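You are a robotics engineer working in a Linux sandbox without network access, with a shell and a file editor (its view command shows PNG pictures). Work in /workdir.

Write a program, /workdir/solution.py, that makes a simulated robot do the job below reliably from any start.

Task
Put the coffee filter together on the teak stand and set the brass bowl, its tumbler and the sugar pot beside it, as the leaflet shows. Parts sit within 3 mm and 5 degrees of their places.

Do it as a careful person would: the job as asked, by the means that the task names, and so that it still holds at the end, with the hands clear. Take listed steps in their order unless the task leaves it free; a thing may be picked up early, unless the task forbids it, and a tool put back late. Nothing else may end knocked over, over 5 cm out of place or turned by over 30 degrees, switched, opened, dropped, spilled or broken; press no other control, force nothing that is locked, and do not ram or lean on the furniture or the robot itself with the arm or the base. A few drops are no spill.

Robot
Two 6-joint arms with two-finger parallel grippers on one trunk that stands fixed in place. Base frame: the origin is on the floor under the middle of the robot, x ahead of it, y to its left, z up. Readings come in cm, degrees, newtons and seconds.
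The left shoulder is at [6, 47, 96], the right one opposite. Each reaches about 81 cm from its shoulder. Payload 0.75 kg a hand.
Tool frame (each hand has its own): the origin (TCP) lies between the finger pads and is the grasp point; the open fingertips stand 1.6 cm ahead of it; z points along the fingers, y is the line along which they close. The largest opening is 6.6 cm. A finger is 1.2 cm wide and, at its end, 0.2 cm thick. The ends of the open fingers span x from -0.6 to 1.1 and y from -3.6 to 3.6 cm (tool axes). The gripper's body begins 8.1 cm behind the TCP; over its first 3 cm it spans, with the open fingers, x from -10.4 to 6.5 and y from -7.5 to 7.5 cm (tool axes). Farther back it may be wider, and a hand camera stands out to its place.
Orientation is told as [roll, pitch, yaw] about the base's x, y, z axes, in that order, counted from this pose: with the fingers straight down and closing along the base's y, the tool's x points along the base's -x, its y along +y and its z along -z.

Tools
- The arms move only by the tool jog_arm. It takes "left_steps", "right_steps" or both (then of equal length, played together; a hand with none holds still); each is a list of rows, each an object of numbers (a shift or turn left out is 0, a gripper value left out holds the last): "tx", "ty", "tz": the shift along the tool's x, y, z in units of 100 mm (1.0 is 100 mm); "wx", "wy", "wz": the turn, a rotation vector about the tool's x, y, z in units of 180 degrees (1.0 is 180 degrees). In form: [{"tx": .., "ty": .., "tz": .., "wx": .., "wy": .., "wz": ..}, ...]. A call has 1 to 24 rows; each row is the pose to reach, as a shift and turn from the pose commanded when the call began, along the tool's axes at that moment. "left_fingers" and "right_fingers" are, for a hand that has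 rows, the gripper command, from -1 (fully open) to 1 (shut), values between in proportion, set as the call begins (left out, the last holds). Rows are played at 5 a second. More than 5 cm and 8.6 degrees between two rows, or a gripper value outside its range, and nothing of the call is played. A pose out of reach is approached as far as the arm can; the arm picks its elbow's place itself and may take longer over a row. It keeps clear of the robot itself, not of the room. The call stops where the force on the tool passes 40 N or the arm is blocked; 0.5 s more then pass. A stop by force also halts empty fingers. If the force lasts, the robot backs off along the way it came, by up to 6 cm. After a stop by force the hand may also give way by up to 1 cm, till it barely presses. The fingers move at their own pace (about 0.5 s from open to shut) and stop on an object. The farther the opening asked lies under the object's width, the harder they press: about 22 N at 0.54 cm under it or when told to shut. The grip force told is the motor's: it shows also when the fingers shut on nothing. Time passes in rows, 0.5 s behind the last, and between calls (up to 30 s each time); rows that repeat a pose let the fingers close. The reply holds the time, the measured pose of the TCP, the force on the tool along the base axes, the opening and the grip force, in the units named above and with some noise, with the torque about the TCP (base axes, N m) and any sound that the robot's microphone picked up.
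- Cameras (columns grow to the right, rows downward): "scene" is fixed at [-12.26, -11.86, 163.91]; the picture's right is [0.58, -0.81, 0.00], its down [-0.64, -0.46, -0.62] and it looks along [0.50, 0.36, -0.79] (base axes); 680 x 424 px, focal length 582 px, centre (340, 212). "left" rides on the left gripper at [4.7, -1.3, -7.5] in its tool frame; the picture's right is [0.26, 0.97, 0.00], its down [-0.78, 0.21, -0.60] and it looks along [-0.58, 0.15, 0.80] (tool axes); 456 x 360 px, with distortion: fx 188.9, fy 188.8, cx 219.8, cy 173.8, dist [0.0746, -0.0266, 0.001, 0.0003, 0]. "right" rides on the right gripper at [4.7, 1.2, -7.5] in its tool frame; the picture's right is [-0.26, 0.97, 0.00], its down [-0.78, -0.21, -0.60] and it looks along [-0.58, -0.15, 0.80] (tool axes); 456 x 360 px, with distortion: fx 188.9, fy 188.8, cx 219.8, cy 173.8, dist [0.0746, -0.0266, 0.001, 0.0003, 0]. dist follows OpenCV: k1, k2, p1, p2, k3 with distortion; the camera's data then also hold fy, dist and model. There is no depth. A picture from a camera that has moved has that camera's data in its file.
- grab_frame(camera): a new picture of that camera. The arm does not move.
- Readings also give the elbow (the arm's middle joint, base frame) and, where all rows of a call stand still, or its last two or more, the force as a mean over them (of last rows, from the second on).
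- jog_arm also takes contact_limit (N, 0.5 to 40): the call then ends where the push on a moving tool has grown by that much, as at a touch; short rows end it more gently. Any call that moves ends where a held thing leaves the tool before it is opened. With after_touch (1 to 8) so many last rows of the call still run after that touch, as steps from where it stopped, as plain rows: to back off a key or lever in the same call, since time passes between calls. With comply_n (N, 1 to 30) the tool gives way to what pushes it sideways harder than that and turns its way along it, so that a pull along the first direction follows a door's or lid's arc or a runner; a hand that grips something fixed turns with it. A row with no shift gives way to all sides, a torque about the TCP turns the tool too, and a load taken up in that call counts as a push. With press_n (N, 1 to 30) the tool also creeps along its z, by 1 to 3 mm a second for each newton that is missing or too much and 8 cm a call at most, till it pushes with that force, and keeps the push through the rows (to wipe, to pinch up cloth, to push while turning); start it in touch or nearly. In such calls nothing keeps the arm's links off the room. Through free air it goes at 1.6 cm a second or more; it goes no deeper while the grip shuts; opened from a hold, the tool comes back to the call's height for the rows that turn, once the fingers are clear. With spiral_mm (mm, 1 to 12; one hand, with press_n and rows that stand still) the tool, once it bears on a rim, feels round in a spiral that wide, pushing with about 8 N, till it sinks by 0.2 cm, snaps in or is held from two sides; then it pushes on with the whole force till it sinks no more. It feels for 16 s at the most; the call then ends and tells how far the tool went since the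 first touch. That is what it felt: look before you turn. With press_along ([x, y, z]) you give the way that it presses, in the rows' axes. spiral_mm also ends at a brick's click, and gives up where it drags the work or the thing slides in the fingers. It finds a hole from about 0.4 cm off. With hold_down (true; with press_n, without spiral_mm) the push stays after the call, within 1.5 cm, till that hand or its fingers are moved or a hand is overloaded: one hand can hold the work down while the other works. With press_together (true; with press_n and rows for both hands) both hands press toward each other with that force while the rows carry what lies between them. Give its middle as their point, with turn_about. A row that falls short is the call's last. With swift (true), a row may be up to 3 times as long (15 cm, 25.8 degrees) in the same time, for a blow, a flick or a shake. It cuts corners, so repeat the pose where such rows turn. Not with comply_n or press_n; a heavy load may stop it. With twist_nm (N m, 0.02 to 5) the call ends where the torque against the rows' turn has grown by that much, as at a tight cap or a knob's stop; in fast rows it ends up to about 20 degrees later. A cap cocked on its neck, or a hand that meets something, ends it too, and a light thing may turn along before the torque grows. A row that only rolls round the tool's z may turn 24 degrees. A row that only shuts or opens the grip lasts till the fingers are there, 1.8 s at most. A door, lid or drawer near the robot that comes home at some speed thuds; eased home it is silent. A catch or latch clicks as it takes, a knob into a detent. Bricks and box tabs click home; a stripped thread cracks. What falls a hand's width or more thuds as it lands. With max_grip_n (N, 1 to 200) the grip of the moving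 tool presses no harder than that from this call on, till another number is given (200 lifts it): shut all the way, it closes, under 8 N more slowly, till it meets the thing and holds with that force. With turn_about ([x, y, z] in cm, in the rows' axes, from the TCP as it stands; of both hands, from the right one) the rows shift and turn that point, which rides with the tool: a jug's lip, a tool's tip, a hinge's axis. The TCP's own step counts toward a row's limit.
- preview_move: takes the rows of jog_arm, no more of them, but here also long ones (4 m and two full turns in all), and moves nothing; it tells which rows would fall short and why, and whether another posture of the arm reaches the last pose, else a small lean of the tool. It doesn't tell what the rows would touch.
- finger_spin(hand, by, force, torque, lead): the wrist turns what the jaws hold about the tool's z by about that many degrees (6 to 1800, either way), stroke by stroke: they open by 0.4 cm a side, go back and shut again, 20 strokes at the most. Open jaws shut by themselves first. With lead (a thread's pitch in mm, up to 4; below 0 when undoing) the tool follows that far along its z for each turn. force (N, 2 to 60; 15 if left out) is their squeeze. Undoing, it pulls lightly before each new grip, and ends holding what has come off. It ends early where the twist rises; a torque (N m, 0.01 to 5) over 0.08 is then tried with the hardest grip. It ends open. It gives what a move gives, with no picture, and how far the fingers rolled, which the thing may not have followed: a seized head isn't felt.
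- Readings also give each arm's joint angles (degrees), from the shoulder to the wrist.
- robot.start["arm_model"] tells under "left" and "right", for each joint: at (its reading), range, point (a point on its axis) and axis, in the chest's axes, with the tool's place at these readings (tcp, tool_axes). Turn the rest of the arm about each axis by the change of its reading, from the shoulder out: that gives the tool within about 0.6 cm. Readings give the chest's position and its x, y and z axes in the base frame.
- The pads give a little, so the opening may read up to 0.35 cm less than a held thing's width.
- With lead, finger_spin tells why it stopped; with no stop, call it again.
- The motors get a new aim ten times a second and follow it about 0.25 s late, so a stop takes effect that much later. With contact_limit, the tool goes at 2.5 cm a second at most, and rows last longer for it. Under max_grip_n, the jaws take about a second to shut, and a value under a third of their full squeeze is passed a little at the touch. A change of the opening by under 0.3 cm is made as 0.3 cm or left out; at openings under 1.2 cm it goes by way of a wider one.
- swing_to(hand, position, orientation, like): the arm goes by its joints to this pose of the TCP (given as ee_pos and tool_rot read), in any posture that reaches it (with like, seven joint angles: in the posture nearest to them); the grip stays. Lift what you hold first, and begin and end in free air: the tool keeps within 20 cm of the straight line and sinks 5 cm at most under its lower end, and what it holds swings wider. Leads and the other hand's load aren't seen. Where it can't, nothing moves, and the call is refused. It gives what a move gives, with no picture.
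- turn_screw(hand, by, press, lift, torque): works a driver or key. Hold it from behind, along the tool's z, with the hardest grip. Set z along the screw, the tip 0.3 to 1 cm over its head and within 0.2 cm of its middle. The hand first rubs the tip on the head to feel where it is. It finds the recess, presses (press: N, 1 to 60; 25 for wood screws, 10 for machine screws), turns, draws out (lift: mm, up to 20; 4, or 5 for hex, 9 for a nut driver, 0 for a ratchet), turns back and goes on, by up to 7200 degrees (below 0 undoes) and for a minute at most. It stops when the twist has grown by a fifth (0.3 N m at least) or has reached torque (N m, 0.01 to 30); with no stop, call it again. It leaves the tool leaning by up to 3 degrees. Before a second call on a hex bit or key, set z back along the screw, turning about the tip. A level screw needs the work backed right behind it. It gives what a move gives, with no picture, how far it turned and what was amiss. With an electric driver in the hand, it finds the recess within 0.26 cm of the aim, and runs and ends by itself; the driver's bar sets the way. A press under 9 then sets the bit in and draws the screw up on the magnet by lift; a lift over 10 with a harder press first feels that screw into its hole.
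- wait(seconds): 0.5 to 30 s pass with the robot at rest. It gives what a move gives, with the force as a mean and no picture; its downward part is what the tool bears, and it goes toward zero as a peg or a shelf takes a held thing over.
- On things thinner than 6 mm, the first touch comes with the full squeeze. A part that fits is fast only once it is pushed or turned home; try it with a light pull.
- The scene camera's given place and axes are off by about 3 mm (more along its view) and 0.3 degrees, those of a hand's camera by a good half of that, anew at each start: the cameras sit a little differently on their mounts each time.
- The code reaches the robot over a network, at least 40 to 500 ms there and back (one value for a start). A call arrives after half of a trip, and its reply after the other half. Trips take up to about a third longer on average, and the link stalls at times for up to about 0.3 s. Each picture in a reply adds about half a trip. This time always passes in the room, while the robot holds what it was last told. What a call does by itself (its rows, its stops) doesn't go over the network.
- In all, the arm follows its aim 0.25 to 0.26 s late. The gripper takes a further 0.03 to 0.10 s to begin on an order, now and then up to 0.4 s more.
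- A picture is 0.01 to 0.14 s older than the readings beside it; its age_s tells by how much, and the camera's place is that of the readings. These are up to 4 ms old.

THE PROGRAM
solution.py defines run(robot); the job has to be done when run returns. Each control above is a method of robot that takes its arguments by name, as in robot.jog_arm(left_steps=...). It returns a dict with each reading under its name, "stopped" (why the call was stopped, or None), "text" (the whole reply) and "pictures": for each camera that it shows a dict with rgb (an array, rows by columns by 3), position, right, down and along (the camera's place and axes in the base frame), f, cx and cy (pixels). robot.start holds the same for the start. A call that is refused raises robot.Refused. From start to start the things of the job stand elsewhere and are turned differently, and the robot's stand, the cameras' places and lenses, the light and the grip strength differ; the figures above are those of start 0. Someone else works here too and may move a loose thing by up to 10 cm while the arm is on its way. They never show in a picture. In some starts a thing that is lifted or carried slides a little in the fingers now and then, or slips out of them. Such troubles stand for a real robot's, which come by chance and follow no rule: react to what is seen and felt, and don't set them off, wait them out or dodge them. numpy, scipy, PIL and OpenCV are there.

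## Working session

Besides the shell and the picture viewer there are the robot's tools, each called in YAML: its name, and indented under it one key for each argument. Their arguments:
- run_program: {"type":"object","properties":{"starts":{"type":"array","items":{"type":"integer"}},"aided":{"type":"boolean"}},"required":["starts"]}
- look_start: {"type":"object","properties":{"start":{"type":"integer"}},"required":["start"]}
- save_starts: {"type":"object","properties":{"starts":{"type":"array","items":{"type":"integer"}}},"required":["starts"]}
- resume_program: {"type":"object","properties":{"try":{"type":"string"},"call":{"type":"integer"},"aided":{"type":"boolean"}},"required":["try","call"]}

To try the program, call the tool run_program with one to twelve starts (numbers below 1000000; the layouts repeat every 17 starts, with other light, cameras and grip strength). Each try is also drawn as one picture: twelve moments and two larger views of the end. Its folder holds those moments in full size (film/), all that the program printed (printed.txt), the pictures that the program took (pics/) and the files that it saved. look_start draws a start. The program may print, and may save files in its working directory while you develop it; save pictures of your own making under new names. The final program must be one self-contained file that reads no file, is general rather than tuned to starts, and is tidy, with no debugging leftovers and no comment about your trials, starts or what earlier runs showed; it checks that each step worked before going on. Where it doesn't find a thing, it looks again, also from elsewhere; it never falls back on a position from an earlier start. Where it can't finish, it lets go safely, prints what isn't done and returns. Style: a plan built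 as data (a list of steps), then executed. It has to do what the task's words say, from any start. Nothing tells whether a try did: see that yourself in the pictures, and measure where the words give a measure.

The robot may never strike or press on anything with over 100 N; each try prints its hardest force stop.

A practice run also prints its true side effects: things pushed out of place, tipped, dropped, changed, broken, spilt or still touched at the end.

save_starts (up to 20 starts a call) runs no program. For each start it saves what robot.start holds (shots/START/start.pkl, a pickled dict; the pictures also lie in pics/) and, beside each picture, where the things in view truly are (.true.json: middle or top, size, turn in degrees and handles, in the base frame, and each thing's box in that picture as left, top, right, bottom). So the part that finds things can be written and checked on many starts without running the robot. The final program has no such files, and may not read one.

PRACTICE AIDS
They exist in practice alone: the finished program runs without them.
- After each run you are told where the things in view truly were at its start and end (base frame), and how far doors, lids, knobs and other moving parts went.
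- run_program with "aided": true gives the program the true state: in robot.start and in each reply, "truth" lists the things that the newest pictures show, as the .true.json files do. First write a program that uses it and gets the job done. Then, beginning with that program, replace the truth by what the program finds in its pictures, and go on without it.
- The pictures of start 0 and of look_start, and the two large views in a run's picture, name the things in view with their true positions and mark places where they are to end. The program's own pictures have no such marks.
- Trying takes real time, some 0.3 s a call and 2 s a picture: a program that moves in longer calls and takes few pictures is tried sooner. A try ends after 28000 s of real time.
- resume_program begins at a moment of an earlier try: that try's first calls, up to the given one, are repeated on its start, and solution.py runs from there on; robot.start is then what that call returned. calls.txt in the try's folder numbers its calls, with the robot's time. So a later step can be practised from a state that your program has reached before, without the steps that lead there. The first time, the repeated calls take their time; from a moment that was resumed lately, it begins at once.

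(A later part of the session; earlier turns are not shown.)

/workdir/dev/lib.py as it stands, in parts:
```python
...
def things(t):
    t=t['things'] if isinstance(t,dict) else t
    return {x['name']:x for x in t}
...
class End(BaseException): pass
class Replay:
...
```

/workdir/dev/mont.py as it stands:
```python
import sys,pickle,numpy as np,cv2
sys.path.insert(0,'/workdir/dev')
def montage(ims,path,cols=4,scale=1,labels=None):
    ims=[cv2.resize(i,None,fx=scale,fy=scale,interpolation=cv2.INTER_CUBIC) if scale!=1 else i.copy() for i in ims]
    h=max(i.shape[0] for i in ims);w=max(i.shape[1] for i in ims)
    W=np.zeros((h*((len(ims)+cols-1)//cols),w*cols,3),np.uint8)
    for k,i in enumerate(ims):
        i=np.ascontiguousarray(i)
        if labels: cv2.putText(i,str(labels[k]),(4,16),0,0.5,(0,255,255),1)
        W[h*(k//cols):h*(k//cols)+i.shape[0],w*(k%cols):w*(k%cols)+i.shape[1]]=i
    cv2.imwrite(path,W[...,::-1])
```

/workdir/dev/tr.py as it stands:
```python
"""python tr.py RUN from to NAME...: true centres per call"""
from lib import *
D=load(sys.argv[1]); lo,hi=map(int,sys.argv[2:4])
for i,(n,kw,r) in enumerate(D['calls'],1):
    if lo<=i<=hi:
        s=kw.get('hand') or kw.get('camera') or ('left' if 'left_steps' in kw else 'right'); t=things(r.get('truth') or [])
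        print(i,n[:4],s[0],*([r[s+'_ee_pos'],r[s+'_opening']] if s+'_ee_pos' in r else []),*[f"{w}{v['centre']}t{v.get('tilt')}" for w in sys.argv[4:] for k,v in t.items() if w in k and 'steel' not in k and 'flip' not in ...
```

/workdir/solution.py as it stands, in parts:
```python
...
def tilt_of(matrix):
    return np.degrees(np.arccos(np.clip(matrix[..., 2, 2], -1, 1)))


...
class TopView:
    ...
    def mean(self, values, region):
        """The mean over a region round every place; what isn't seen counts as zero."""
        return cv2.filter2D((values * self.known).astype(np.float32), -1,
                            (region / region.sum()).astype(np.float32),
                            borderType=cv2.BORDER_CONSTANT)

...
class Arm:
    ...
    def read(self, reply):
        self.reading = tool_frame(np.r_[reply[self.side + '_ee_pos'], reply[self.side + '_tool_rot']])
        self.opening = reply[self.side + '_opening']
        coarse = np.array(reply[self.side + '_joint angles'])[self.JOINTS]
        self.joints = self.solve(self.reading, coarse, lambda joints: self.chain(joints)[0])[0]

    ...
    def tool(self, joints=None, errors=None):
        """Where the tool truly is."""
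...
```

View /workdir/pics/rp.png

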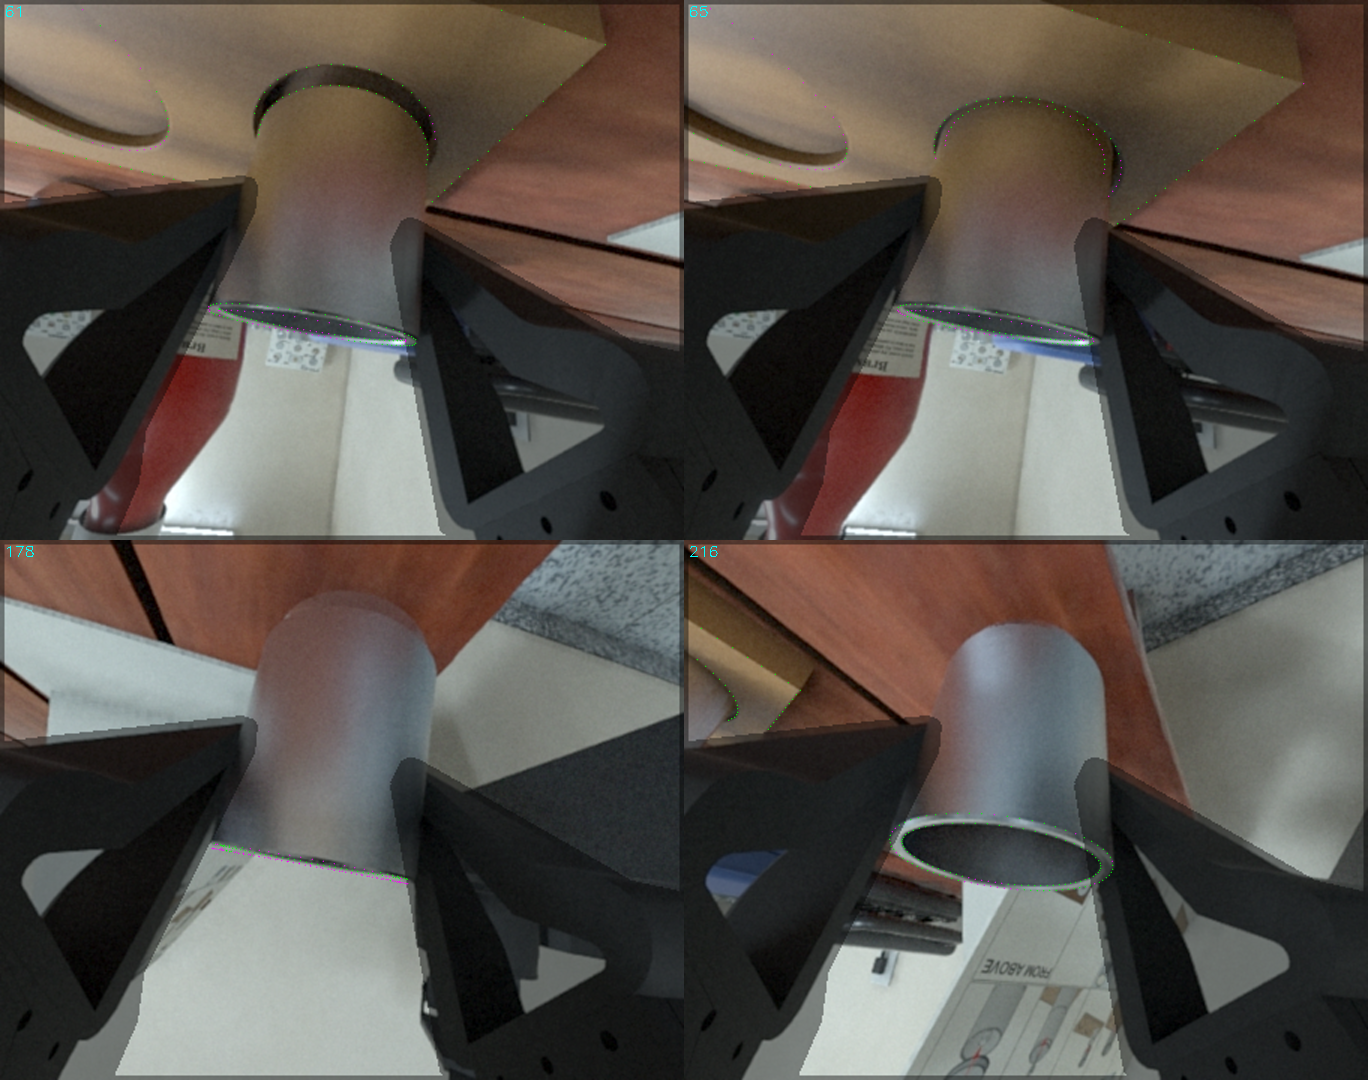

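```bash
cd /workdir/dev; export OMP_NUM_THREADS=1 OPENBLAS_NUM_THREADS=1; python tr.py 021_start4 374 389 'tumbler' 'brass bowl' 'teak coffee stand' | cut -c1-200;  python tr.py 021_start4 409 424 'tumbler' 'brass bowl' 'teak coffee stand' | cut -c1-200; python tr.py 021_start4 444 456 'tumbler' 'brass bowl' 'teak coffee stand' | cut -c1-200
```

```text
374 grab r tumbler[44.7, 2.0, 87.6]t0 brass bowl[44.8, 2.3, 79.0]t0 teak coffee stand[44.7, 2.4, 76.9]t0
375 jog_ r [43.62, 0.93, 82.93] 0.42 tumbler[44.7, 2.2, 81.1]t0 brass bowl[44.8, 2.3, 79.0]t0 teak coffee stand[44.7, 2.4, 76.9]t0
376 jog_ r [43.74, 1.11, 83.52] 0.42 tumbler[44.8, 2.4, 81.7]t1 brass bowl[44.8, 2.3, 79.0]t0 teak coffee stand[44.7, 2.4, 76.9]t0
377 grab r tumbler[44.8, 2.4, 81.7]t1 brass bowl[44.8, 2.3, 79.0]t0 teak coffee stand[44.7, 2.4, 76.9]t0
378 jog_ r [43.67, 1.1, 83.44] 0.42 tumbler[44.8, 2.3, 81.6]t0 brass bowl[44.8, 2.3, 79.0]t0 teak coffee stand[44.7, 2.4, 76.9]t0
379 jog_ r [43.65, 1.05, 83.31] 0.42 tumbler[44.7, 2.3, 81.5]t0 brass bowl[44.8, 2.3, 79.0]t0 teak coffee stand[44.7, 2.4, 76.9]t0
380 jog_ r [43.67, 1.04, 83.41] 0.42 tumbler[44.7, 2.3, 81.5]t0 brass bowl[44.8, 2.3, 79.0]t0 teak coffee stand[44.7, 2.4, 76.9]t0
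381 jog_ r [43.62, 0.85, 83.01] 0.42 tumbler[44.7, 2.1, 81.1]t1 brass bowl[44.8, 2.3, 79.0]t0 teak coffee stand[44.7, 2.4, 76.9]t0
382 jog_ r [43.78, 1.04, 83.65] 0.42 tumbler[44.8, 2.3, 81.8]t1 brass bowl[44.8, 2.3, 79.0]t0 teak coffee stand[44.7, 2.4, 76.9]t0
383 jog_ r [43.61, 0.99, 83.16] 0.42 tumbler[44.7, 2.2, 81.3]t1 brass bowl[44.8, 2.3, 79.0]t0 teak coffee stand[44.7, 2.4, 76.9]t0
384 jog_ r [43.64, 1.01, 82.97] 0.42 tumbler[44.7, 2.2, 81.1]t1 brass bowl[44.8, 2.3, 79.0]t0 teak coffee stand[44.7, 2.4, 76.9]t0
385 grab r tumbler[44.7, 2.2, 81.1]t1 brass bowl[44.8, 2.3, 79.0]t0 teak coffee stand[44.7, 2.4, 76.9]t0
386 jog_ r [43.66, 1.04, 82.78] 2.49 tumbler[44.5, 2.1, 81.2]t2 brass bowl[44.7, 2.2, 79.1]t2 teak coffee stand[44.7, 2.4, 76.9]t0
387 jog_ r [43.16, 0.73, 86.99] 2.52 tumbler[44.5, 2.1, 81.1]t0 brass bowl[44.7, 2.3, 79.0]t0 teak coffee stand[44.7, 2.4, 76.9]t0
388 grab r tumbler[44.5, 2.1, 81.1]t0 brass bowl[44.7, 2.3, 79.0]t0 teak coffee stand[44.7, 2.4, 76.9]t0
389 jog_ r [37.8, 1.87, 101.53] 6.6 tumbler[44.5, 2.1, 81.1]t0 brass bowl[44.7, 2.3, 79.0]t0 teak coffee stand[44.7, 2.4, 76.9]t0
409 grab r tumbler[44.9, 2.5, 81.4]t1 brass bowl[44.9, 2.7, 79.0]t0 teak coffee stand[44.9, 2.6, 76.9]t0
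410 jog_ r [43.78, 1.26, 83.24] 0.42 tumbler[44.9, 2.5, 81.4]t1 brass bowl[44.9, 2.7, 79.0]t0 teak coffee stand[44.9, 2.6, 76.9]t0
411 jog_ r [43.77, 1.38, 83.27] 0.42 tumbler[44.8, 2.6, 81.4]t1 brass bowl[44.9, 2.7, 79.0]t0 teak coffee stand[44.9, 2.6, 76.9]t0
412 jog_ r [43.81, 1.3, 83.29] 0.42 tumbler[44.9, 2.5, 81.4]t1 brass bowl[44.9, 2.7, 79.0]t0 teak coffee stand[44.9, 2.6, 76.9]t0
413 jog_ r [43.85, 1.4, 82.93] 0.42 tumbler[44.9, 2.6, 81.1]t1 brass bowl[44.9, 2.7, 79.0]t0 teak coffee stand[44.9, 2.6, 76.9]t0
414 grab r tumbler[44.9, 2.6, 81.1]t1 brass bowl[44.9, 2.7, 79.0]t0 teak coffee stand[44.9, 2.6, 76.9]t0
415 jog_ r [43.99, 1.25, 83.53] 0.42 tumbler[45.1, 2.5, 81.7]t1 brass bowl[45.0, 2.7, 79.0]t0 teak coffee stand[44.9, 2.6, 76.9]t0
416 jog_ r [43.9, 1.15, 83.18] 0.42 tumbler[45.0, 2.4, 81.3]t1 brass bowl[45.0, 2.7, 79.0]t0 teak coffee stand[44.9, 2.6, 76.9]t0
417 grab r tumbler[45.0, 2.4, 81.3]t1 brass bowl[45.0, 2.7, 79.0]t0 teak coffee stand[44.9, 2.6, 76.9]t0
418 jog_ r [43.85, 1.21, 83.39] 0.39 tumbler[44.9, 2.4, 82.1]t2 brass bowl[45.0, 2.7, 79.0]t0 teak coffee stand[44.9, 2.6, 76.9]t0
419 jog_ r [43.82, 1.18, 82.62] 0.39 tumbler[44.9, 2.3, 81.3]t2 brass bowl[45.0, 2.7, 79.0]t0 teak coffee stand[44.9, 2.6, 76.9]t0
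420 grab r tumbler[44.9, 2.3, 81.3]t2 brass bowl[45.0, 2.7, 79.0]t0 teak coffee stand[44.9, 2.6, 76.9]t0
421 jog_ r [43.78, 1.22, 82.58] 2.46 tumbler[45.0, 1.9, 81.3]t3 brass bowl[44.8, 2.3, 79.2]t3 teak coffee stand[44.9, 2.5, 76.9]t0
422 jog_ r [43.27, 1.02, 87.11] 2.49 tumbler[45.0, 2.1, 81.1]t0 brass bowl[44.8, 2.4, 79.0]t0 teak coffee stand[44.9, 2.5, 76.9]t0
423 grab r tumbler[45.0, 2.1, 81.1]t0 brass bowl[44.8, 2.4, 79.0]t0 teak coffee stand[44.9, 2.5, 76.9]t0
424 jog_ r [37.89, 1.98, 101.52] 6.57 tumbler[45.0, 2.1, 81.1]t0 brass bowl[44.8, 2.4, 79.0]t0 teak coffee stand[44.9, 2.5, 76.9]t0
444 grab r tumbler[45.0, 2.8, 81.2]t1 brass bowl[45.1, 2.9, 79.0]t0 teak coffee stand[45.1, 2.9, 76.9]t0
445 jog_ r [44.03, 1.65, 83.18] 0.42 tumbler[45.1, 2.9, 81.3]t1 brass bowl[45.1, 2.9, 79.0]t0 teak coffee stand[45.1, 2.9, 76.9]t0
446 jog_ r [44.0, 1.62, 83.18] 0.42 tumbler[45.1, 2.8, 81.3]t1 brass bowl[45.1, 2.9, 79.0]t0 teak coffee stand[45.1, 2.9, 76.9]t0
447 jog_ r [43.93, 1.54, 83.18] 0.42 tumbler[45.0, 2.7, 81.3]t1 brass bowl[45.1, 2.9, 79.0]t0 teak coffee stand[45.1, 2.9, 76.9]t0
448 jog_ r [43.95, 1.58, 83.2] 0.42 tumbler[45.0, 2.8, 81.4]t1 brass bowl[45.1, 2.9, 79.0]t0 teak coffee stand[45.1, 2.9, 76.9]t0
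449 jog_ r [44.07, 1.57, 83.31] 0.42 tumbler[45.2, 2.8, 81.5]t1 brass bowl[45.1, 2.9, 79.0]t0 teak coffee stand[45.1, 2.9, 76.9]t0
450 jog_ r [44.01, 1.52, 83.14] 0.42 tumbler[45.1, 2.7, 81.3]t1 brass bowl[45.1, 2.9, 79.0]t0 teak coffee stand[45.1, 2.9, 76.9]t0
451 jog_ r [44.02, 1.53, 83.01] 0.42 tumbler[45.1, 2.7, 81.1]t1 brass bowl[45.1, 2.9, 79.0]t0 teak coffee stand[45.1, 2.9, 76.9]t0
452 grab r tumbler[45.1, 2.7, 81.1]t1 brass bowl[45.1, 2.9, 79.0]t0 teak coffee stand[45.1, 2.9, 76.9]t0
453 jog_ r [44.09, 1.62, 82.88] 2.52 tumbler[44.8, 2.5, 81.2]t3 brass bowl[45.0, 2.8, 79.1]t3 teak coffee stand[45.1, 2.9, 76.9]t0
454 jog_ r [43.53, 1.32, 87.59] 2.52 tumbler[44.9, 2.6, 81.1]t0 brass bowl[45.0, 2.8, 79.0]t0 teak coffee stand[45.1, 2.9, 76.9]t0
455 grab r tumbler[44.9, 2.6, 81.1]t0 brass bowl[45.0, 2.8, 79.0]t0 teak coffee stand[45.1, 2.9, 76.9]t0
456 jog_ r [38.08, 2.3, 101.33] 6.6 tumbler[44.9, 2.6, 81.1]t0 brass bowl[45.0, 2.8, 79.0]t0 teak coffee stand[45.1, 2.9, 76.9]t0
```

```bash
cd /workdir/runs; grep -n -B12 -A6 SETBACK 021_start9/notes.txt | cut -c1-150 | sed 's/^[0-9]*[-:]//' | head -70;  grep -B4 -A14 SETBACK 021_start1/notes.txt | cut -c1-150; grep -B3 -A4 SETBACK 021_start2/notes.txt | cut -c1-150
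```

```text
84    off [ 0.15 -0.06 -0.16] 0.47
84 grasp plunger 0.53 left 3.4 [ 35.14  23.    79.96   0.   -15.     0.  ]
86 sight plunger teak  0.64/105 plung 0.64/82 [35.52 23.38 76.01] 0.0 0.64
88 sight plunger teak  0.63/101 plung 0.62/83 [35.52 23.37 76.02] 0.0 0.01
92 at grasp 0.05
95 load plung 0.75/68 teak  0.00/0 [35.6  23.51 78.09] 0.93 [1.15 0.01 3.77] 1.24
106 load plung 0.76/69 teak  0.74/213 upper 0.70/68 [47.8  23.3  92.36] 0.39 [ 1.22 -0.01  3.7 ] 1.24
109 load plung 0.77/68 teak  0.71/207 upper 0.80/71 [47.98 23.22 89.48] 0.82 [ 1.16 -0.01  3.75] 1.24
115 load plung 0.75/31 teak  0.70/205 upper 0.56/54 [47.78 23.32 85.16] 0.24 [ 1.19 -0.02  3.69] 1.24
115 seat 0.03 [0. 0. 0.]
115    off [-0.09  0.11  0.16] 0.24
118 sight plunger teak  0.72/232 plung 0.39/56 [47.78 23.32 85.16] 0.0 0.0
118 SETBACK the plunger is not where it was
120 inspect plunger True 0.81
120     teak  0.75/231 plung 0.75/89
120 grasp plunger 0.49 left 3.4 [ 47.89  23.15  89.28   1.56 -14.59 -20.4 ]
122 sight plunger teak  0.70/177 plung 0.57/55 [47.63 23.38 85.34] 2.08 0.16
124 sight plunger teak  0.68/180 plung 0.42/61 [47.4  23.44 85.51] 2.15 0.3
124 SETBACK the plunger is not where it was
128 inspect plunger True 0.69
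128     teak  0.73/239 plung 0.73/89
128 grasp plunger 0.5 left 3.4 [ 47.83  23.23  89.26   1.   -15.85  -0.27]
130 sight plunger teak  0.67/80 plung 0.56/53 [47.56 23.34 85.33] 1.79 0.19
132 sight plunger teak  0.63/91 plung 0.47/61 [47.33 23.3  85.5 ] 2.05 0.29
132    off [-0.54  0.12  0.5 ] 2.05
137 at grasp 0.2
140 load plung 0.45/52 teak  0.64/99 [47.66 23.31 87.  ] 0.28 [ 0.99 -0.1   4.25] 1.24
145 load plung 0.64/68 teak  0.69/78 upper 0.70/73 [47.93 23.11 92.01] 0.66 [ 0.91 -0.07  4.41] 1.24
147 load plung 0.67/68 teak  0.65/84 upper 0.78/51 [47.68 23.22 89.51] 0.38 [ 0.91 -0.09  4.38] 1.24
157 load plung 0.72/27 teak  0.64/95 upper 0.49/45 [47.75 23.27 85.03] 0.75 [ 0.87 -0.07  4.37] 1.24
157 seat 0.09 [0. 0. 0.]
157    off [-0.02  0.05  0.03] 0.75
160 sight plunger teak  0.62/120 plung 0.43/58 [47.21 23.19 85.53] 2.34 0.74
160    off [-0.57 -0.04  0.53] 2.34
160 SETBACK the plunger does not sit right
162 inspect plunger True 0.65
162     teak  0.75/241 plung 0.71/89
162 grasp plunger 0.51 left 3.4 [ 47.69  23.23  89.24  -0.28 -17.23   0.08]
164 sight plunger teak  0.64/80 plung 0.57/50 [47.53 23.24 85.26] 2.05 0.18
166 sight plunger teak  0.61/92 plung 0.44/59 [47.29 23.19 85.44] 2.15 0.31
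166    off [-0.47 -0.04  0.44] 2.15
53 sight upper pot teak  0.65/32 upper 0.72/144 [38.01 37.13 76.  ] 0.0 0.64
55 sight upper pot teak  0.67/35 upper 0.68/144 [37.98 37.13 76.  ] 0.0 0.04
58 at grasp 0.07
61 load upper 0.17/144 teak  0.68/23 [38.15 37.01 78.01] 0.27 [2.52 0.   3.87] 5.64
61 SETBACK the upper pot is not seen in the hand
62    slide? 0.15451835 144 [ 2.5  -0.04  3.79] 0.89
62    slide? 0.54121375 144 [ 3.62 -0.01  5.52] 0.79
62    slide? 0.5381179 144 [ 3.62 -0.01  5.53] 0.8
62    slide? 0.5442299 144 [ 3.61 -0.01  5.53] 0.82
62    slide? 0.53788483 144 [ 3.61 -0.01  5.54] 0.84
62    slide? 0.5316015 144 [ 3.61 -0.01  5.54] 0.85
64    slide? 0.5978562 144 [ 3.62 -0.01  5.52] 0.91
64    slide? 0.58831114 144 [ 3.62 -0.02  5.52] 0.91
64    slide? 0.58887345 144 [ 3.61 -0.02  5.53] 0.93
64    slide? 0.5878342 144 [ 3.61 -0.02  5.53] 0.95
64    slide? 0.582666 144 [ 3.61 -0.02  5.53] 0.97
64    slide? 0.57641685 144 [ 3.6  -0.02  5.54] 0.99
66    slide? 0.54801995 144 [ 3.62 -0.01  5.53] 0.25
66    slide? 0.535557 144 [ 3.62 -0.01  5.53] 0.28
53    off [ 0.06 -0.02 -0.06] 0.31
53 grasp upper pot 1.32 left 4.6 [ 39.53  36.16  80.72   0.   -25.    40.  ]
55 sight upper pot teak  0.75/46 upper 0.72/144 [36.47 36.31 75.99] 0.0 2.88
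55 SETBACK the upper pot is not where it was
71 survey 4 []
71 grasp upper pot 1.88 left 4.6 [ 36.49  36.85  80.74   0.   -30.    50.  ]
74 sight upper pot teak  0.72/34 upper 0.69/144 [36.54 36.32 76.  ] 0.0 0.4
76 sight upper pot teak  0.72/36 upper 0.67/144 [36.53 36.32 76.  ] 0.0 0.01
```

```bash
cd /workdir/dev; export OMP_NUM_THREADS=1 OPENBLAS_NUM_THREADS=1; python rp.py 021_start9 -t 118:120,60,340,240 120:120,60,340,240 122:120,60,340,240 124:120,60,340,240 | cut -c1-400
```

```text
{'empty lower pot': ([45.4, 21.8, 80.0], 0), 'upper coffee pot': ([45.4, 21.8, 85.6], 0), 'coffee plunger': ([45.4, 21.9, 87.0], 0), 'filter lid': ([31.9, 11.7, 77.3], 0), 'brass bowl': ([45.4, -9.3, 78.0], 0), 'brass tumbler': ([32.6, 1.3, 79.7], 0), 'sugar pot': ([32.2, -11.5, 78.1], 0), 'teak coffee stand': ([45.5, 12.3, 76.9], 0)}
Setback: the plunger is not where it was
{'empty lower pot': ([45.4, 21.8, 80.0], 0), 'upper coffee pot': ([45.4, 21.8, 85.6], 0), 'coffee plunger': ([45.4, 21.9, 87.0], 0), 'filter lid': ([31.9, 11.7, 77.3], 0), 'brass bowl': ([45.4, -9.3, 78.0], 0), 'brass tumbler': ([32.6, 1.3, 79.7], 0), 'sugar pot': ([32.2, -11.5, 78.1], 0), 'teak coffee stand': ([45.5, 12.3, 76.9], 0)}
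{'empty lower pot': ([45.4, 21.8, 80.0], 0), 'upper coffee pot': ([45.4, 21.8, 85.6], 0), 'coffee plunger': ([45.4, 21.9, 87.0], 0), 'filter lid': ([31.9, 11.7, 77.3], 0), 'brass bowl': ([45.4, -9.3, 78.0], 0), 'brass tumbler': ([32.6, 1.3, 79.7], 0), 'sugar pot': ([32.2, -11.5, 78.1], 0), 'teak coffee stand': ([45.5, 12.3, 76.9], 0)}
{'empty lower pot': ([45.4, 21.8, 80.0], 0), 'upper coffee pot': ([45.4, 21.8, 85.6], 0), 'coffee plunger': ([45.4, 21.9, 87.0], 0), 'filter lid': ([31.9, 11.7, 77.3], 0), 'brass bowl': ([45.4, -9.3, 78.0], 0), 'brass tumbler': ([32.6, 1.3, 79.7], 0), 'sugar pot': ([32.2, -11.5, 78.1], 0), 'teak coffee stand': ([45.5, 12.3, 76.9], 0)}
{'empty lower pot': ([45.4, 21.8, 80.0], 0), 'upper coffee pot': ([45.4, 21.8, 85.6], 0), 'coffee plunger': ([45.4, 21.9, 87.0], 0), 'filter lid': ([31.9, 11.7, 77.3], 0), 'brass bowl': ([45.4, -9.3, 78.0], 0), 'brass tumbler': ([32.6, 1.3, 79.7], 0), 'sugar pot': ([32.2, -11.5, 78.1], 0), 'teak coffee stand': ([45.5, 12.3, 76.9], 0)}
done
```

View /workdir/pics/rp.png

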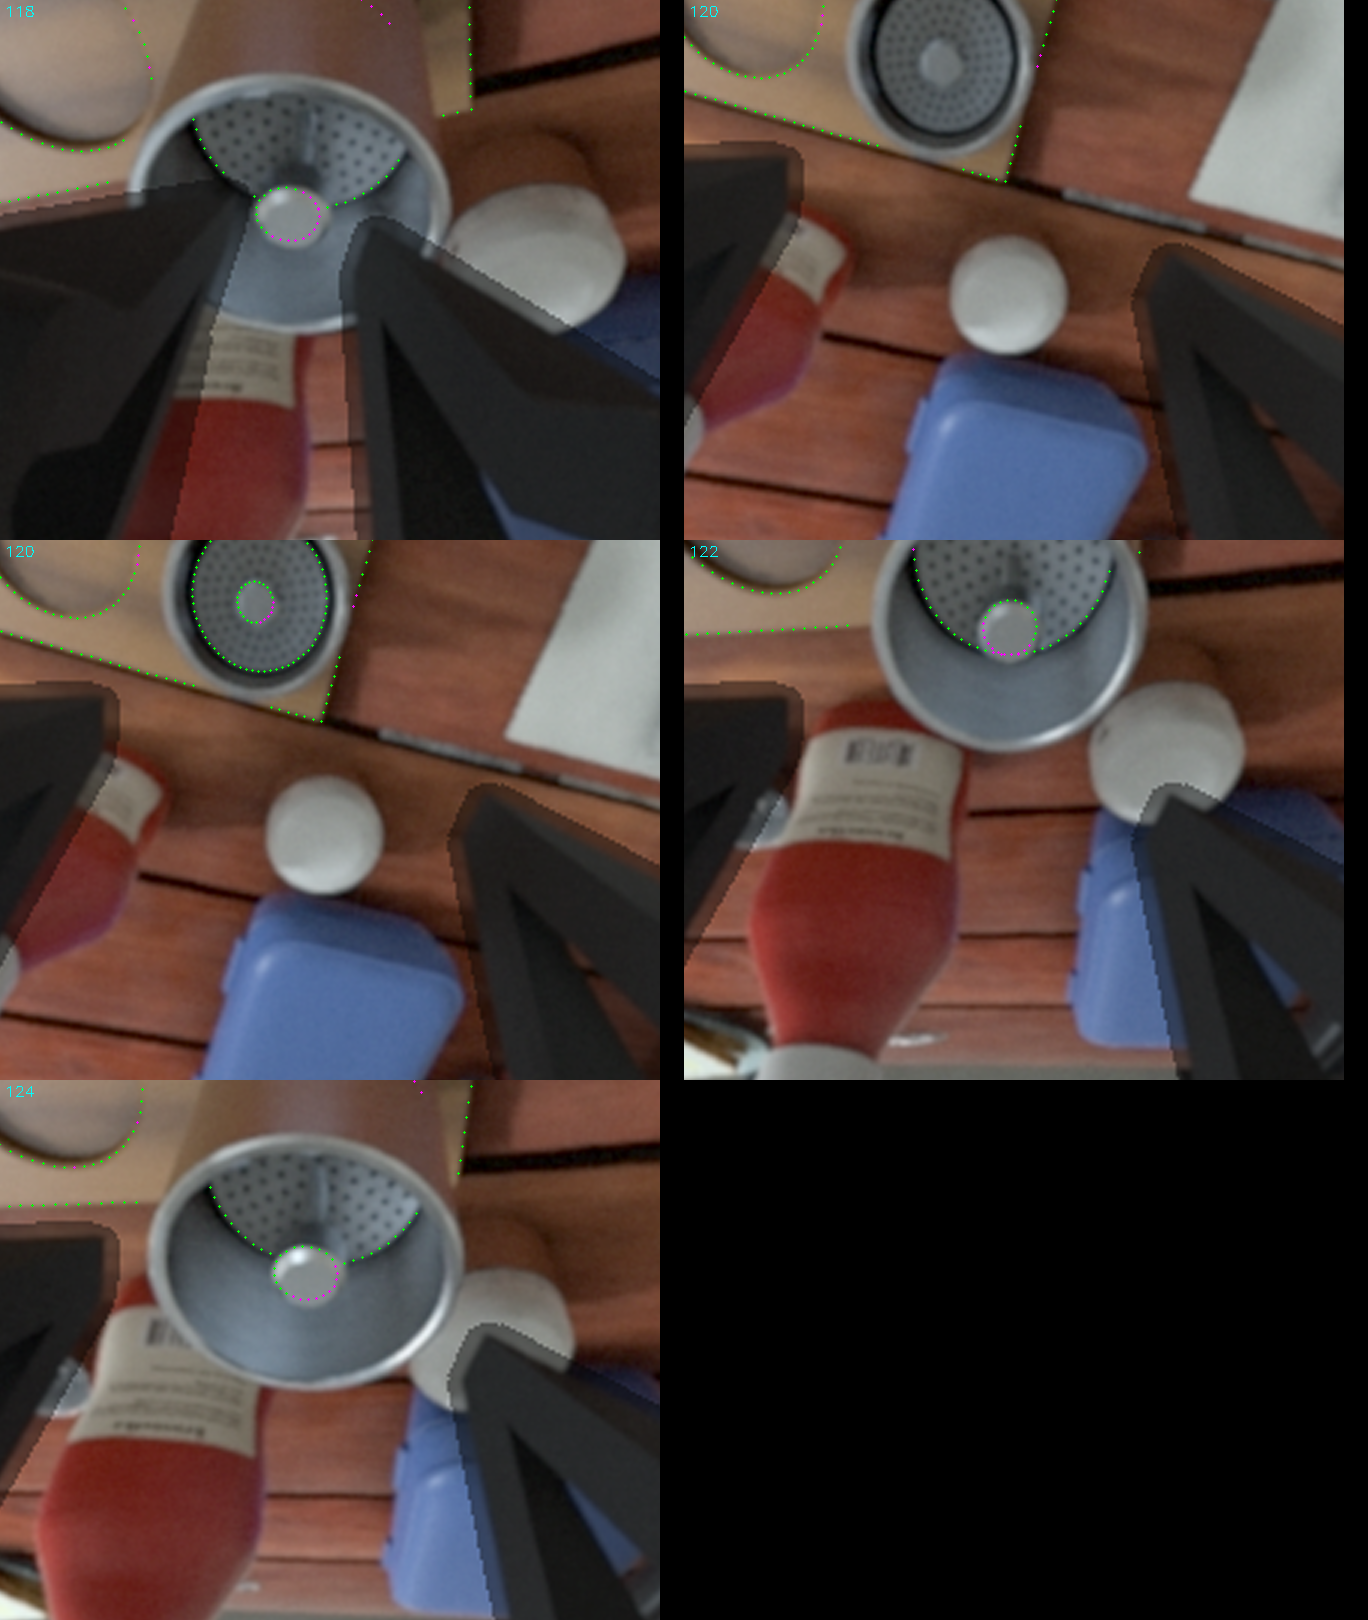

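```bash
cd /workdir/dev; export OMP_NUM_THREADS=1 OPENBLAS_NUM_THREADS=1; cat > k1.py <<'E'
from lib import *
import copy,io,contextlib
V=[(0.56,3.95,0,1),(0.6,3.95,0,1),(0.52,3.85,0.1,1),(0.45,3.75,0.2,1),(0.4,3.75,0.22,1),(0.55,3.85,0.1,1),(0.45,3.75,0.2,0),(0.52,3.85,0.1,0)]
rows={}
for run in sys.argv[1:]:
    R=Replay(run); ns={'__name__':'x'}; exec(open(R.D['dir']+'/solution.py').read().split('import pickle as _pk')[0],ns); ns['note']=lambda *a:0
    W=ns['Workplace']; _m=W.measure; P=ns['PLUNGER']
    def measure(self,arm,picture,parts=()):
        held=arm.held is not None and arm.held.shape is P
        if P in parts or held:
            T=things(R.D['calls'][R.i-1][2]['truth']); t=T.get('coffee plunger'); s=T.get('teak coffee stand')
            bodies=[b for b in (arm.held,self.stand,*self.bodies.values()) if b]; keep=[b.pose for b in bodies]; e,c=arm.errors,arm.covariance; old=P.rings[1]; out=[]
            for v in V:
                P.rings[1]=v; f=_m(self,arm,picture,parts)
                pose=arm.tool()@arm.held.pose if held else self.bodies[P].pose
                out.append((f[P].match,pose[2,3]+1.975-t['centre'][2],tilt_of(pose)))
                for b,p in zip(bodies,keep): b.pose=p
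                arm.errors,arm.covariance=e,c
            P.rings[1]=old
            rows.setdefault(('held' if held else 'free','pot' if t['centre'][2]>84 else 'table'),[]).append(out)
        if ns['LID'] in parts: raise End('ok')
        return _m(self,arm,picture,parts)
    W.measure=measure
    try:
        with contextlib.redirect_stdout(io.StringIO()): ns['run'](R)
    except End as e: pass
for k,v in rows.items():
    v=np.array(v); print(k,len(v))
    for i,x in enumerate(V): print('  ',x,'match %.2f min %.2f dz %.2f sd %.2f tilt %.1f'%(v[:,i,0].mean(),v[:,i,0].min(),v[:,i,1].mean(),v[:,i,1].std(),v[:,i,2].mean()))
E
python k1.py 021_start9 021_start13 021_start11 > /tmp/a.txt & python k1.py 021_start4 021_start1 021_start2 > /tmp/b.txt; wait; cat /tmp/a.txt /tmp/b.txt
```

```text
('free', 'table') 6
   (0.56, 3.95, 0, 1) match 0.65 min 0.62 dz -0.02 sd 0.01 tilt 0.0
   (0.6, 3.95, 0, 1) match 0.65 min 0.63 dz -0.03 sd 0.01 tilt 0.0
   (0.52, 3.85, 0.1, 1) match 0.67 min 0.63 dz -0.02 sd 0.01 tilt 0.0
   (0.45, 3.75, 0.2, 1) match 0.78 min 0.73 dz -0.02 sd 0.01 tilt 0.0
   (0.4, 3.75, 0.22, 1) match 0.74 min 0.70 dz -0.02 sd 0.01 tilt 0.0
   (0.55, 3.85, 0.1, 1) match 0.72 min 0.70 dz -0.03 sd 0.01 tilt 0.0
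   (0.45, 3.75, 0.2, 0) match 0.78 min 0.73 dz -0.02 sd 0.01 tilt 0.0
   (0.52, 3.85, 0.1, 0) match 0.67 min 0.63 dz -0.02 sd 0.01 tilt 0.0
('held', 'table') 3
   (0.56, 3.95, 0, 1) match 0.75 min 0.74 dz -0.01 sd 0.05 tilt 0.6
   (0.6, 3.95, 0, 1) match 0.71 min 0.67 dz -0.04 sd 0.03 tilt 0.7
   (0.52, 3.85, 0.1, 1) match 0.70 min 0.67 dz -0.01 sd 0.05 tilt 1.1
   (0.45, 3.75, 0.2, 1) match 0.71 min 0.69 dz -0.00 sd 0.05 tilt 0.5
   (0.4, 3.75, 0.22, 1) match 0.73 min 0.71 dz 0.01 sd 0.05 tilt 0.2
   (0.55, 3.85, 0.1, 1) match 0.69 min 0.67 dz -0.02 sd 0.05 tilt 1.3
   (0.45, 3.75, 0.2, 0) match 0.71 min 0.69 dz -0.00 sd 0.05 tilt 0.6
   (0.52, 3.85, 0.1, 0) match 0.70 min 0.67 dz -0.01 sd 0.05 tilt 1.1
('held', 'pot') 17
   (0.56, 3.95, 0, 1) match 0.70 min 0.45 dz 0.02 sd 0.07 tilt 0.5
   (0.6, 3.95, 0, 1) match 0.67 min 0.41 dz -0.07 sd 0.14 tilt 1.1
   (0.52, 3.85, 0.1, 1) match 0.57 min 0.42 dz 0.02 sd 0.12 tilt 1.2
   (0.45, 3.75, 0.2, 1) match 0.56 min 0.42 dz 0.03 sd 0.10 tilt 0.9
   (0.4, 3.75, 0.22, 1) match 0.58 min 0.47 dz 0.06 sd 0.09 tilt 1.0
   (0.55, 3.85, 0.1, 1) match 0.55 min 0.40 dz 0.01 sd 0.09 tilt 1.1
   (0.45, 3.75, 0.2, 0) match 0.59 min 0.42 dz 0.04 sd 0.12 tilt 1.1
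   (0.52, 3.85, 0.1, 0) match 0.58 min 0.37 dz 0.04 sd 0.16 tilt 1.2
('free', 'pot') 14
   (0.56, 3.95, 0, 1) match 0.55 min 0.39 dz 0.30 sd 0.12 tilt 1.8
   (0.6, 3.95, 0, 1) match 0.62 min 0.47 dz 0.36 sd 0.11 tilt 1.5
   (0.52, 3.85, 0.1, 1) match 0.67 min 0.54 dz 0.28 sd 0.08 tilt 0.8
   (0.45, 3.75, 0.2, 1) match 0.72 min 0.60 dz 0.15 sd 0.10 tilt 0.4
   (0.4, 3.75, 0.22, 1) match 0.68 min 0.56 dz 0.24 sd 0.08 tilt 0.5
   (0.55, 3.85, 0.1, 1) match 0.69 min 0.59 dz 0.19 sd 0.08 tilt 0.7
   (0.45, 3.75, 0.2, 0) match 0.72 min 0.63 dz 0.16 sd 0.10 tilt 0.4
   (0.52, 3.85, 0.1, 0) match 0.66 min 0.51 dz 0.28 sd 0.08 tilt 0.8
('free', 'table') 6
   (0.56, 3.95, 0, 1) match 0.66 min 0.63 dz -0.02 sd 0.01 tilt 0.0
   (0.6, 3.95, 0, 1) match 0.65 min 0.62 dz -0.03 sd 0.01 tilt 0.0
   (0.52, 3.85, 0.1, 1) match 0.67 min 0.64 dz -0.02 sd 0.01 tilt 0.0
   (0.45, 3.75, 0.2, 1) match 0.78 min 0.75 dz -0.02 sd 0.01 tilt 0.0
   (0.4, 3.75, 0.22, 1) match 0.75 min 0.71 dz -0.02 sd 0.01 tilt 0.0
   (0.55, 3.85, 0.1, 1) match 0.72 min 0.66 dz -0.03 sd 0.01 tilt 0.0
   (0.45, 3.75, 0.2, 0) match 0.78 min 0.75 dz -0.02 sd 0.01 tilt 0.0
   (0.52, 3.85, 0.1, 0) match 0.67 min 0.64 dz -0.02 sd 0.01 tilt 0.0
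('held', 'table') 3
   (0.56, 3.95, 0, 1) match 0.76 min 0.75 dz -0.01 sd 0.06 tilt 0.6
   (0.6, 3.95, 0, 1) match 0.71 min 0.69 dz -0.03 sd 0.06 tilt 0.7
   (0.52, 3.85, 0.1, 1) match 0.68 min 0.67 dz -0.01 sd 0.06 tilt 1.1
   (0.45, 3.75, 0.2, 1) match 0.70 min 0.67 dz 0.00 sd 0.06 tilt 0.2
   (0.4, 3.75, 0.22, 1) match 0.73 min 0.71 dz 0.01 sd 0.06 tilt 0.2
   (0.55, 3.85, 0.1, 1) match 0.68 min 0.66 dz -0.02 sd 0.06 tilt 1.4
   (0.45, 3.75, 0.2, 0) match 0.71 min 0.67 dz 0.00 sd 0.06 tilt 0.3
   (0.52, 3.85, 0.1, 0) match 0.68 min 0.66 dz -0.01 sd 0.06 tilt 1.0
('held', 'pot') 9
   (0.56, 3.95, 0, 1) match 0.73 min 0.56 dz 0.03 sd 0.08 tilt 0.9
   (0.6, 3.95, 0, 1) match 0.72 min 0.64 dz -0.04 sd 0.09 tilt 1.4
   (0.52, 3.85, 0.1, 1) match 0.62 min 0.47 dz 0.00 sd 0.08 tilt 0.9
   (0.45, 3.75, 0.2, 1) match 0.61 min 0.53 dz 0.03 sd 0.06 tilt 0.4
   (0.4, 3.75, 0.22, 1) match 0.63 min 0.54 dz 0.05 sd 0.06 tilt 0.5
   (0.55, 3.85, 0.1, 1) match 0.59 min 0.49 dz 0.01 sd 0.06 tilt 0.8
   (0.45, 3.75, 0.2, 0) match 0.66 min 0.58 dz 0.05 sd 0.06 tilt 0.7
   (0.52, 3.85, 0.1, 0) match 0.64 min 0.47 dz 0.01 sd 0.08 tilt 0.9
('free', 'pot') 3
   (0.56, 3.95, 0, 1) match 0.57 min 0.52 dz 0.20 sd 0.13 tilt 2.5
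   (0.6, 3.95, 0, 1) match 0.61 min 0.58 dz 0.29 sd 0.06 tilt 1.8
   (0.52, 3.85, 0.1, 1) match 0.72 min 0.70 dz 0.19 sd 0.09 tilt 0.9
   (0.45, 3.75, 0.2, 1) match 0.73 min 0.69 dz 0.05 sd 0.07 tilt 0.4
   (0.4, 3.75, 0.22, 1) match 0.72 min 0.69 dz 0.15 sd 0.07 tilt 0.5
   (0.55, 3.85, 0.1, 1) match 0.73 min 0.69 dz 0.10 sd 0.10 tilt 0.8
   (0.45, 3.75, 0.2, 0) match 0.73 min 0.70 dz 0.05 sd 0.07 tilt 0.4
   (0.52, 3.85, 0.1, 0) match 0.72 min 0.70 dz 0.19 sd 0.09 tilt 0.9
```

```bash
cd /workdir/dev; export OMP_NUM_THREADS=1 OPENBLAS_NUM_THREADS=1; python - <<'E'
s=open('k1.py').read()
s=s.replace(s[s.index('V=['):s.index('\nrows')],"V=[[(0.45,3.75,0.2,0)],[(0.45,3.75,0.2,0),(0.56,3.95,0,1)],[(0.45,3.75,0.2,0),(0.5,3.95,0,0)],[(0.45,3.75,0.22,0)],[(0.5,3.75,0.17,0)],[(0.4,3.7,0.26,0)],[(0.5,3.7,0.16,0)],[(0.35,3.65,0.3,0)]]")
s=s.replace("old=P.rings[1]","old=P.rings[1:]").replace("P.rings[1]=v","P.rings[1:]=v").replace("P.rings[1]=old","P.rings[1:]=old")
open('k1.py','w').write(s)
E
python k1.py 021_start9 021_start13 021_start11 > /tmp/a.txt & python k1.py 021_start4 021_start1 021_start2 > /tmp/b.txt; wait; cat /tmp/a.txt /tmp/b.txt; python rp.py 021_start9 95:150,90,290,210 106:150,90,290,210 115:150,90,290,210 88:150,90,290,210
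```

```text
('free', 'table') 6
   [(0.45, 3.75, 0.2, 0)] match 0.78 min 0.73 dz -0.02 sd 0.01 tilt 0.0
   [(0.45, 3.75, 0.2, 0), (0.56, 3.95, 0, 1)] match 0.67 min 0.63 dz -0.02 sd 0.01 tilt 0.0
   [(0.45, 3.75, 0.2, 0), (0.5, 3.95, 0, 0)] match 0.74 min 0.70 dz -0.02 sd 0.01 tilt 0.0
   [(0.45, 3.75, 0.22, 0)] match 0.79 min 0.75 dz -0.02 sd 0.01 tilt 0.0
   [(0.5, 3.75, 0.17, 0)] match 0.79 min 0.74 dz -0.02 sd 0.01 tilt 0.0
   [(0.4, 3.7, 0.26, 0)] match 0.78 min 0.74 dz -0.02 sd 0.01 tilt 0.0
   [(0.5, 3.7, 0.16, 0)] match 0.78 min 0.73 dz -0.02 sd 0.01 tilt 0.0
   [(0.35, 3.65, 0.3, 0)] match 0.76 min 0.69 dz -0.02 sd 0.01 tilt 0.0
('held', 'table') 3
   [(0.45, 3.75, 0.2, 0)] match 0.71 min 0.69 dz -0.00 sd 0.05 tilt 0.6
   [(0.45, 3.75, 0.2, 0), (0.56, 3.95, 0, 1)] match 0.72 min 0.71 dz -0.01 sd 0.05 tilt 0.5
   [(0.45, 3.75, 0.2, 0), (0.5, 3.95, 0, 0)] match 0.66 min 0.62 dz 0.01 sd 0.05 tilt 0.8
   [(0.45, 3.75, 0.22, 0)] match 0.73 min 0.70 dz -0.02 sd 0.05 tilt 0.8
   [(0.5, 3.75, 0.17, 0)] match 0.72 min 0.68 dz -0.01 sd 0.05 tilt 0.7
   [(0.4, 3.7, 0.26, 0)] match 0.73 min 0.71 dz 0.00 sd 0.05 tilt 1.2
   [(0.5, 3.7, 0.16, 0)] match 0.71 min 0.69 dz 0.03 sd 0.05 tilt 1.0
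   [(0.35, 3.65, 0.3, 0)] match 0.73 min 0.71 dz 0.02 sd 0.05 tilt 1.8
('held', 'pot') 17
   [(0.45, 3.75, 0.2, 0)] match 0.59 min 0.42 dz 0.04 sd 0.12 tilt 1.1
   [(0.45, 3.75, 0.2, 0), (0.56, 3.95, 0, 1)] match 0.64 min 0.40 dz 0.04 sd 0.12 tilt 0.8
   [(0.45, 3.75, 0.2, 0), (0.5, 3.95, 0, 0)] match 0.56 min 0.42 dz 0.11 sd 0.10 tilt 1.2
   [(0.45, 3.75, 0.22, 0)] match 0.59 min 0.47 dz 0.01 sd 0.12 tilt 1.0
   [(0.5, 3.75, 0.17, 0)] match 0.59 min 0.47 dz 0.02 sd 0.11 tilt 1.1
   [(0.4, 3.7, 0.26, 0)] match 0.57 min 0.37 dz 0.04 sd 0.14 tilt 0.9
   [(0.5, 3.7, 0.16, 0)] match 0.59 min 0.46 dz 0.07 sd 0.08 tilt 1.5
   [(0.35, 3.65, 0.3, 0)] match 0.56 min 0.39 dz 0.09 sd 0.18 tilt 1.3
('free', 'pot') 14
   [(0.45, 3.75, 0.2, 0)] match 0.72 min 0.63 dz 0.16 sd 0.10 tilt 0.4
   [(0.45, 3.75, 0.2, 0), (0.56, 3.95, 0, 1)] match 0.62 min 0.55 dz 0.14 sd 0.12 tilt 0.4
   [(0.45, 3.75, 0.2, 0), (0.5, 3.95, 0, 0)] match 0.64 min 0.55 dz 0.25 sd 0.07 tilt 0.5
   [(0.45, 3.75, 0.22, 0)] match 0.70 min 0.61 dz 0.11 sd 0.11 tilt 0.4
   [(0.5, 3.75, 0.17, 0)] match 0.71 min 0.63 dz 0.13 sd 0.10 tilt 0.4
   [(0.4, 3.7, 0.26, 0)] match 0.71 min 0.61 dz 0.11 sd 0.11 tilt 0.6
   [(0.5, 3.7, 0.16, 0)] match 0.72 min 0.63 dz 0.17 sd 0.08 tilt 0.6
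   [(0.35, 3.65, 0.3, 0)] match 0.71 min 0.62 dz 0.13 sd 0.11 tilt 1.0
('free', 'table') 6
   [(0.45, 3.75, 0.2, 0)] match 0.78 min 0.75 dz -0.02 sd 0.01 tilt 0.0
   [(0.45, 3.75, 0.2, 0), (0.56, 3.95, 0, 1)] match 0.68 min 0.65 dz -0.02 sd 0.01 tilt 0.0
   [(0.45, 3.75, 0.2, 0), (0.5, 3.95, 0, 0)] match 0.74 min 0.71 dz -0.02 sd 0.01 tilt 0.0
   [(0.45, 3.75, 0.22, 0)] match 0.79 min 0.75 dz -0.02 sd 0.01 tilt 0.0
   [(0.5, 3.75, 0.17, 0)] match 0.80 min 0.77 dz -0.02 sd 0.01 tilt 0.0
   [(0.4, 3.7, 0.26, 0)] match 0.79 min 0.75 dz -0.02 sd 0.01 tilt 0.0
   [(0.5, 3.7, 0.16, 0)] match 0.79 min 0.75 dz -0.02 sd 0.01 tilt 0.0
   [(0.35, 3.65, 0.3, 0)] match 0.78 min 0.74 dz -0.02 sd 0.01 tilt 0.0
('held', 'table') 3
   [(0.45, 3.75, 0.2, 0)] match 0.71 min 0.67 dz 0.00 sd 0.06 tilt 0.3
   [(0.45, 3.75, 0.2, 0), (0.56, 3.95, 0, 1)] match 0.72 min 0.70 dz -0.01 sd 0.06 tilt 0.3
   [(0.45, 3.75, 0.2, 0), (0.5, 3.95, 0, 0)] match 0.67 min 0.66 dz 0.02 sd 0.06 tilt 0.5
   [(0.45, 3.75, 0.22, 0)] match 0.71 min 0.69 dz -0.01 sd 0.06 tilt 0.5
   [(0.5, 3.75, 0.17, 0)] match 0.71 min 0.69 dz -0.00 sd 0.06 tilt 0.3
   [(0.4, 3.7, 0.26, 0)] match 0.72 min 0.71 dz 0.01 sd 0.06 tilt 0.7
   [(0.5, 3.7, 0.16, 0)] match 0.73 min 0.70 dz 0.03 sd 0.06 tilt 0.7
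   [(0.35, 3.65, 0.3, 0)] match 0.70 min 0.66 dz 0.03 sd 0.06 tilt 0.7
('held', 'pot') 9
   [(0.45, 3.75, 0.2, 0)] match 0.66 min 0.58 dz 0.05 sd 0.06 tilt 0.7
   [(0.45, 3.75, 0.2, 0), (0.56, 3.95, 0, 1)] match 0.69 min 0.55 dz 0.03 sd 0.06 tilt 0.3
   [(0.45, 3.75, 0.2, 0), (0.5, 3.95, 0, 0)] match 0.62 min 0.51 dz 0.14 sd 0.15 tilt 0.8
   [(0.45, 3.75, 0.22, 0)] match 0.64 min 0.55 dz 0.00 sd 0.06 tilt 0.6
   [(0.5, 3.75, 0.17, 0)] match 0.66 min 0.61 dz 0.03 sd 0.06 tilt 0.7
   [(0.4, 3.7, 0.26, 0)] match 0.65 min 0.58 dz 0.03 sd 0.06 tilt 0.9
   [(0.5, 3.7, 0.16, 0)] match 0.65 min 0.56 dz 0.09 sd 0.06 tilt 1.2
   [(0.35, 3.65, 0.3, 0)] match 0.64 min 0.59 dz 0.06 sd 0.07 tilt 1.3
('free', 'pot') 3
   [(0.45, 3.75, 0.2, 0)] match 0.73 min 0.70 dz 0.05 sd 0.07 tilt 0.4
   [(0.45, 3.75, 0.2, 0), (0.56, 3.95, 0, 1)] match 0.63 min 0.61 dz 0.01 sd 0.04 tilt 0.3
   [(0.45, 3.75, 0.2, 0), (0.5, 3.95, 0, 0)] match 0.70 min 0.68 dz 0.17 sd 0.09 tilt 0.4
   [(0.45, 3.75, 0.22, 0)] match 0.70 min 0.68 dz 0.01 sd 0.05 tilt 0.4
   [(0.5, 3.75, 0.17, 0)] match 0.72 min 0.70 dz 0.03 sd 0.06 tilt 0.4
   [(0.4, 3.7, 0.26, 0)] match 0.72 min 0.68 dz -0.00 sd 0.04 tilt 0.7
   [(0.5, 3.7, 0.16, 0)] match 0.74 min 0.70 dz 0.08 sd 0.09 tilt 0.6
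   [(0.35, 3.65, 0.3, 0)] match 0.73 min 0.69 dz 0.02 sd 0.03 tilt 1.1
done
```

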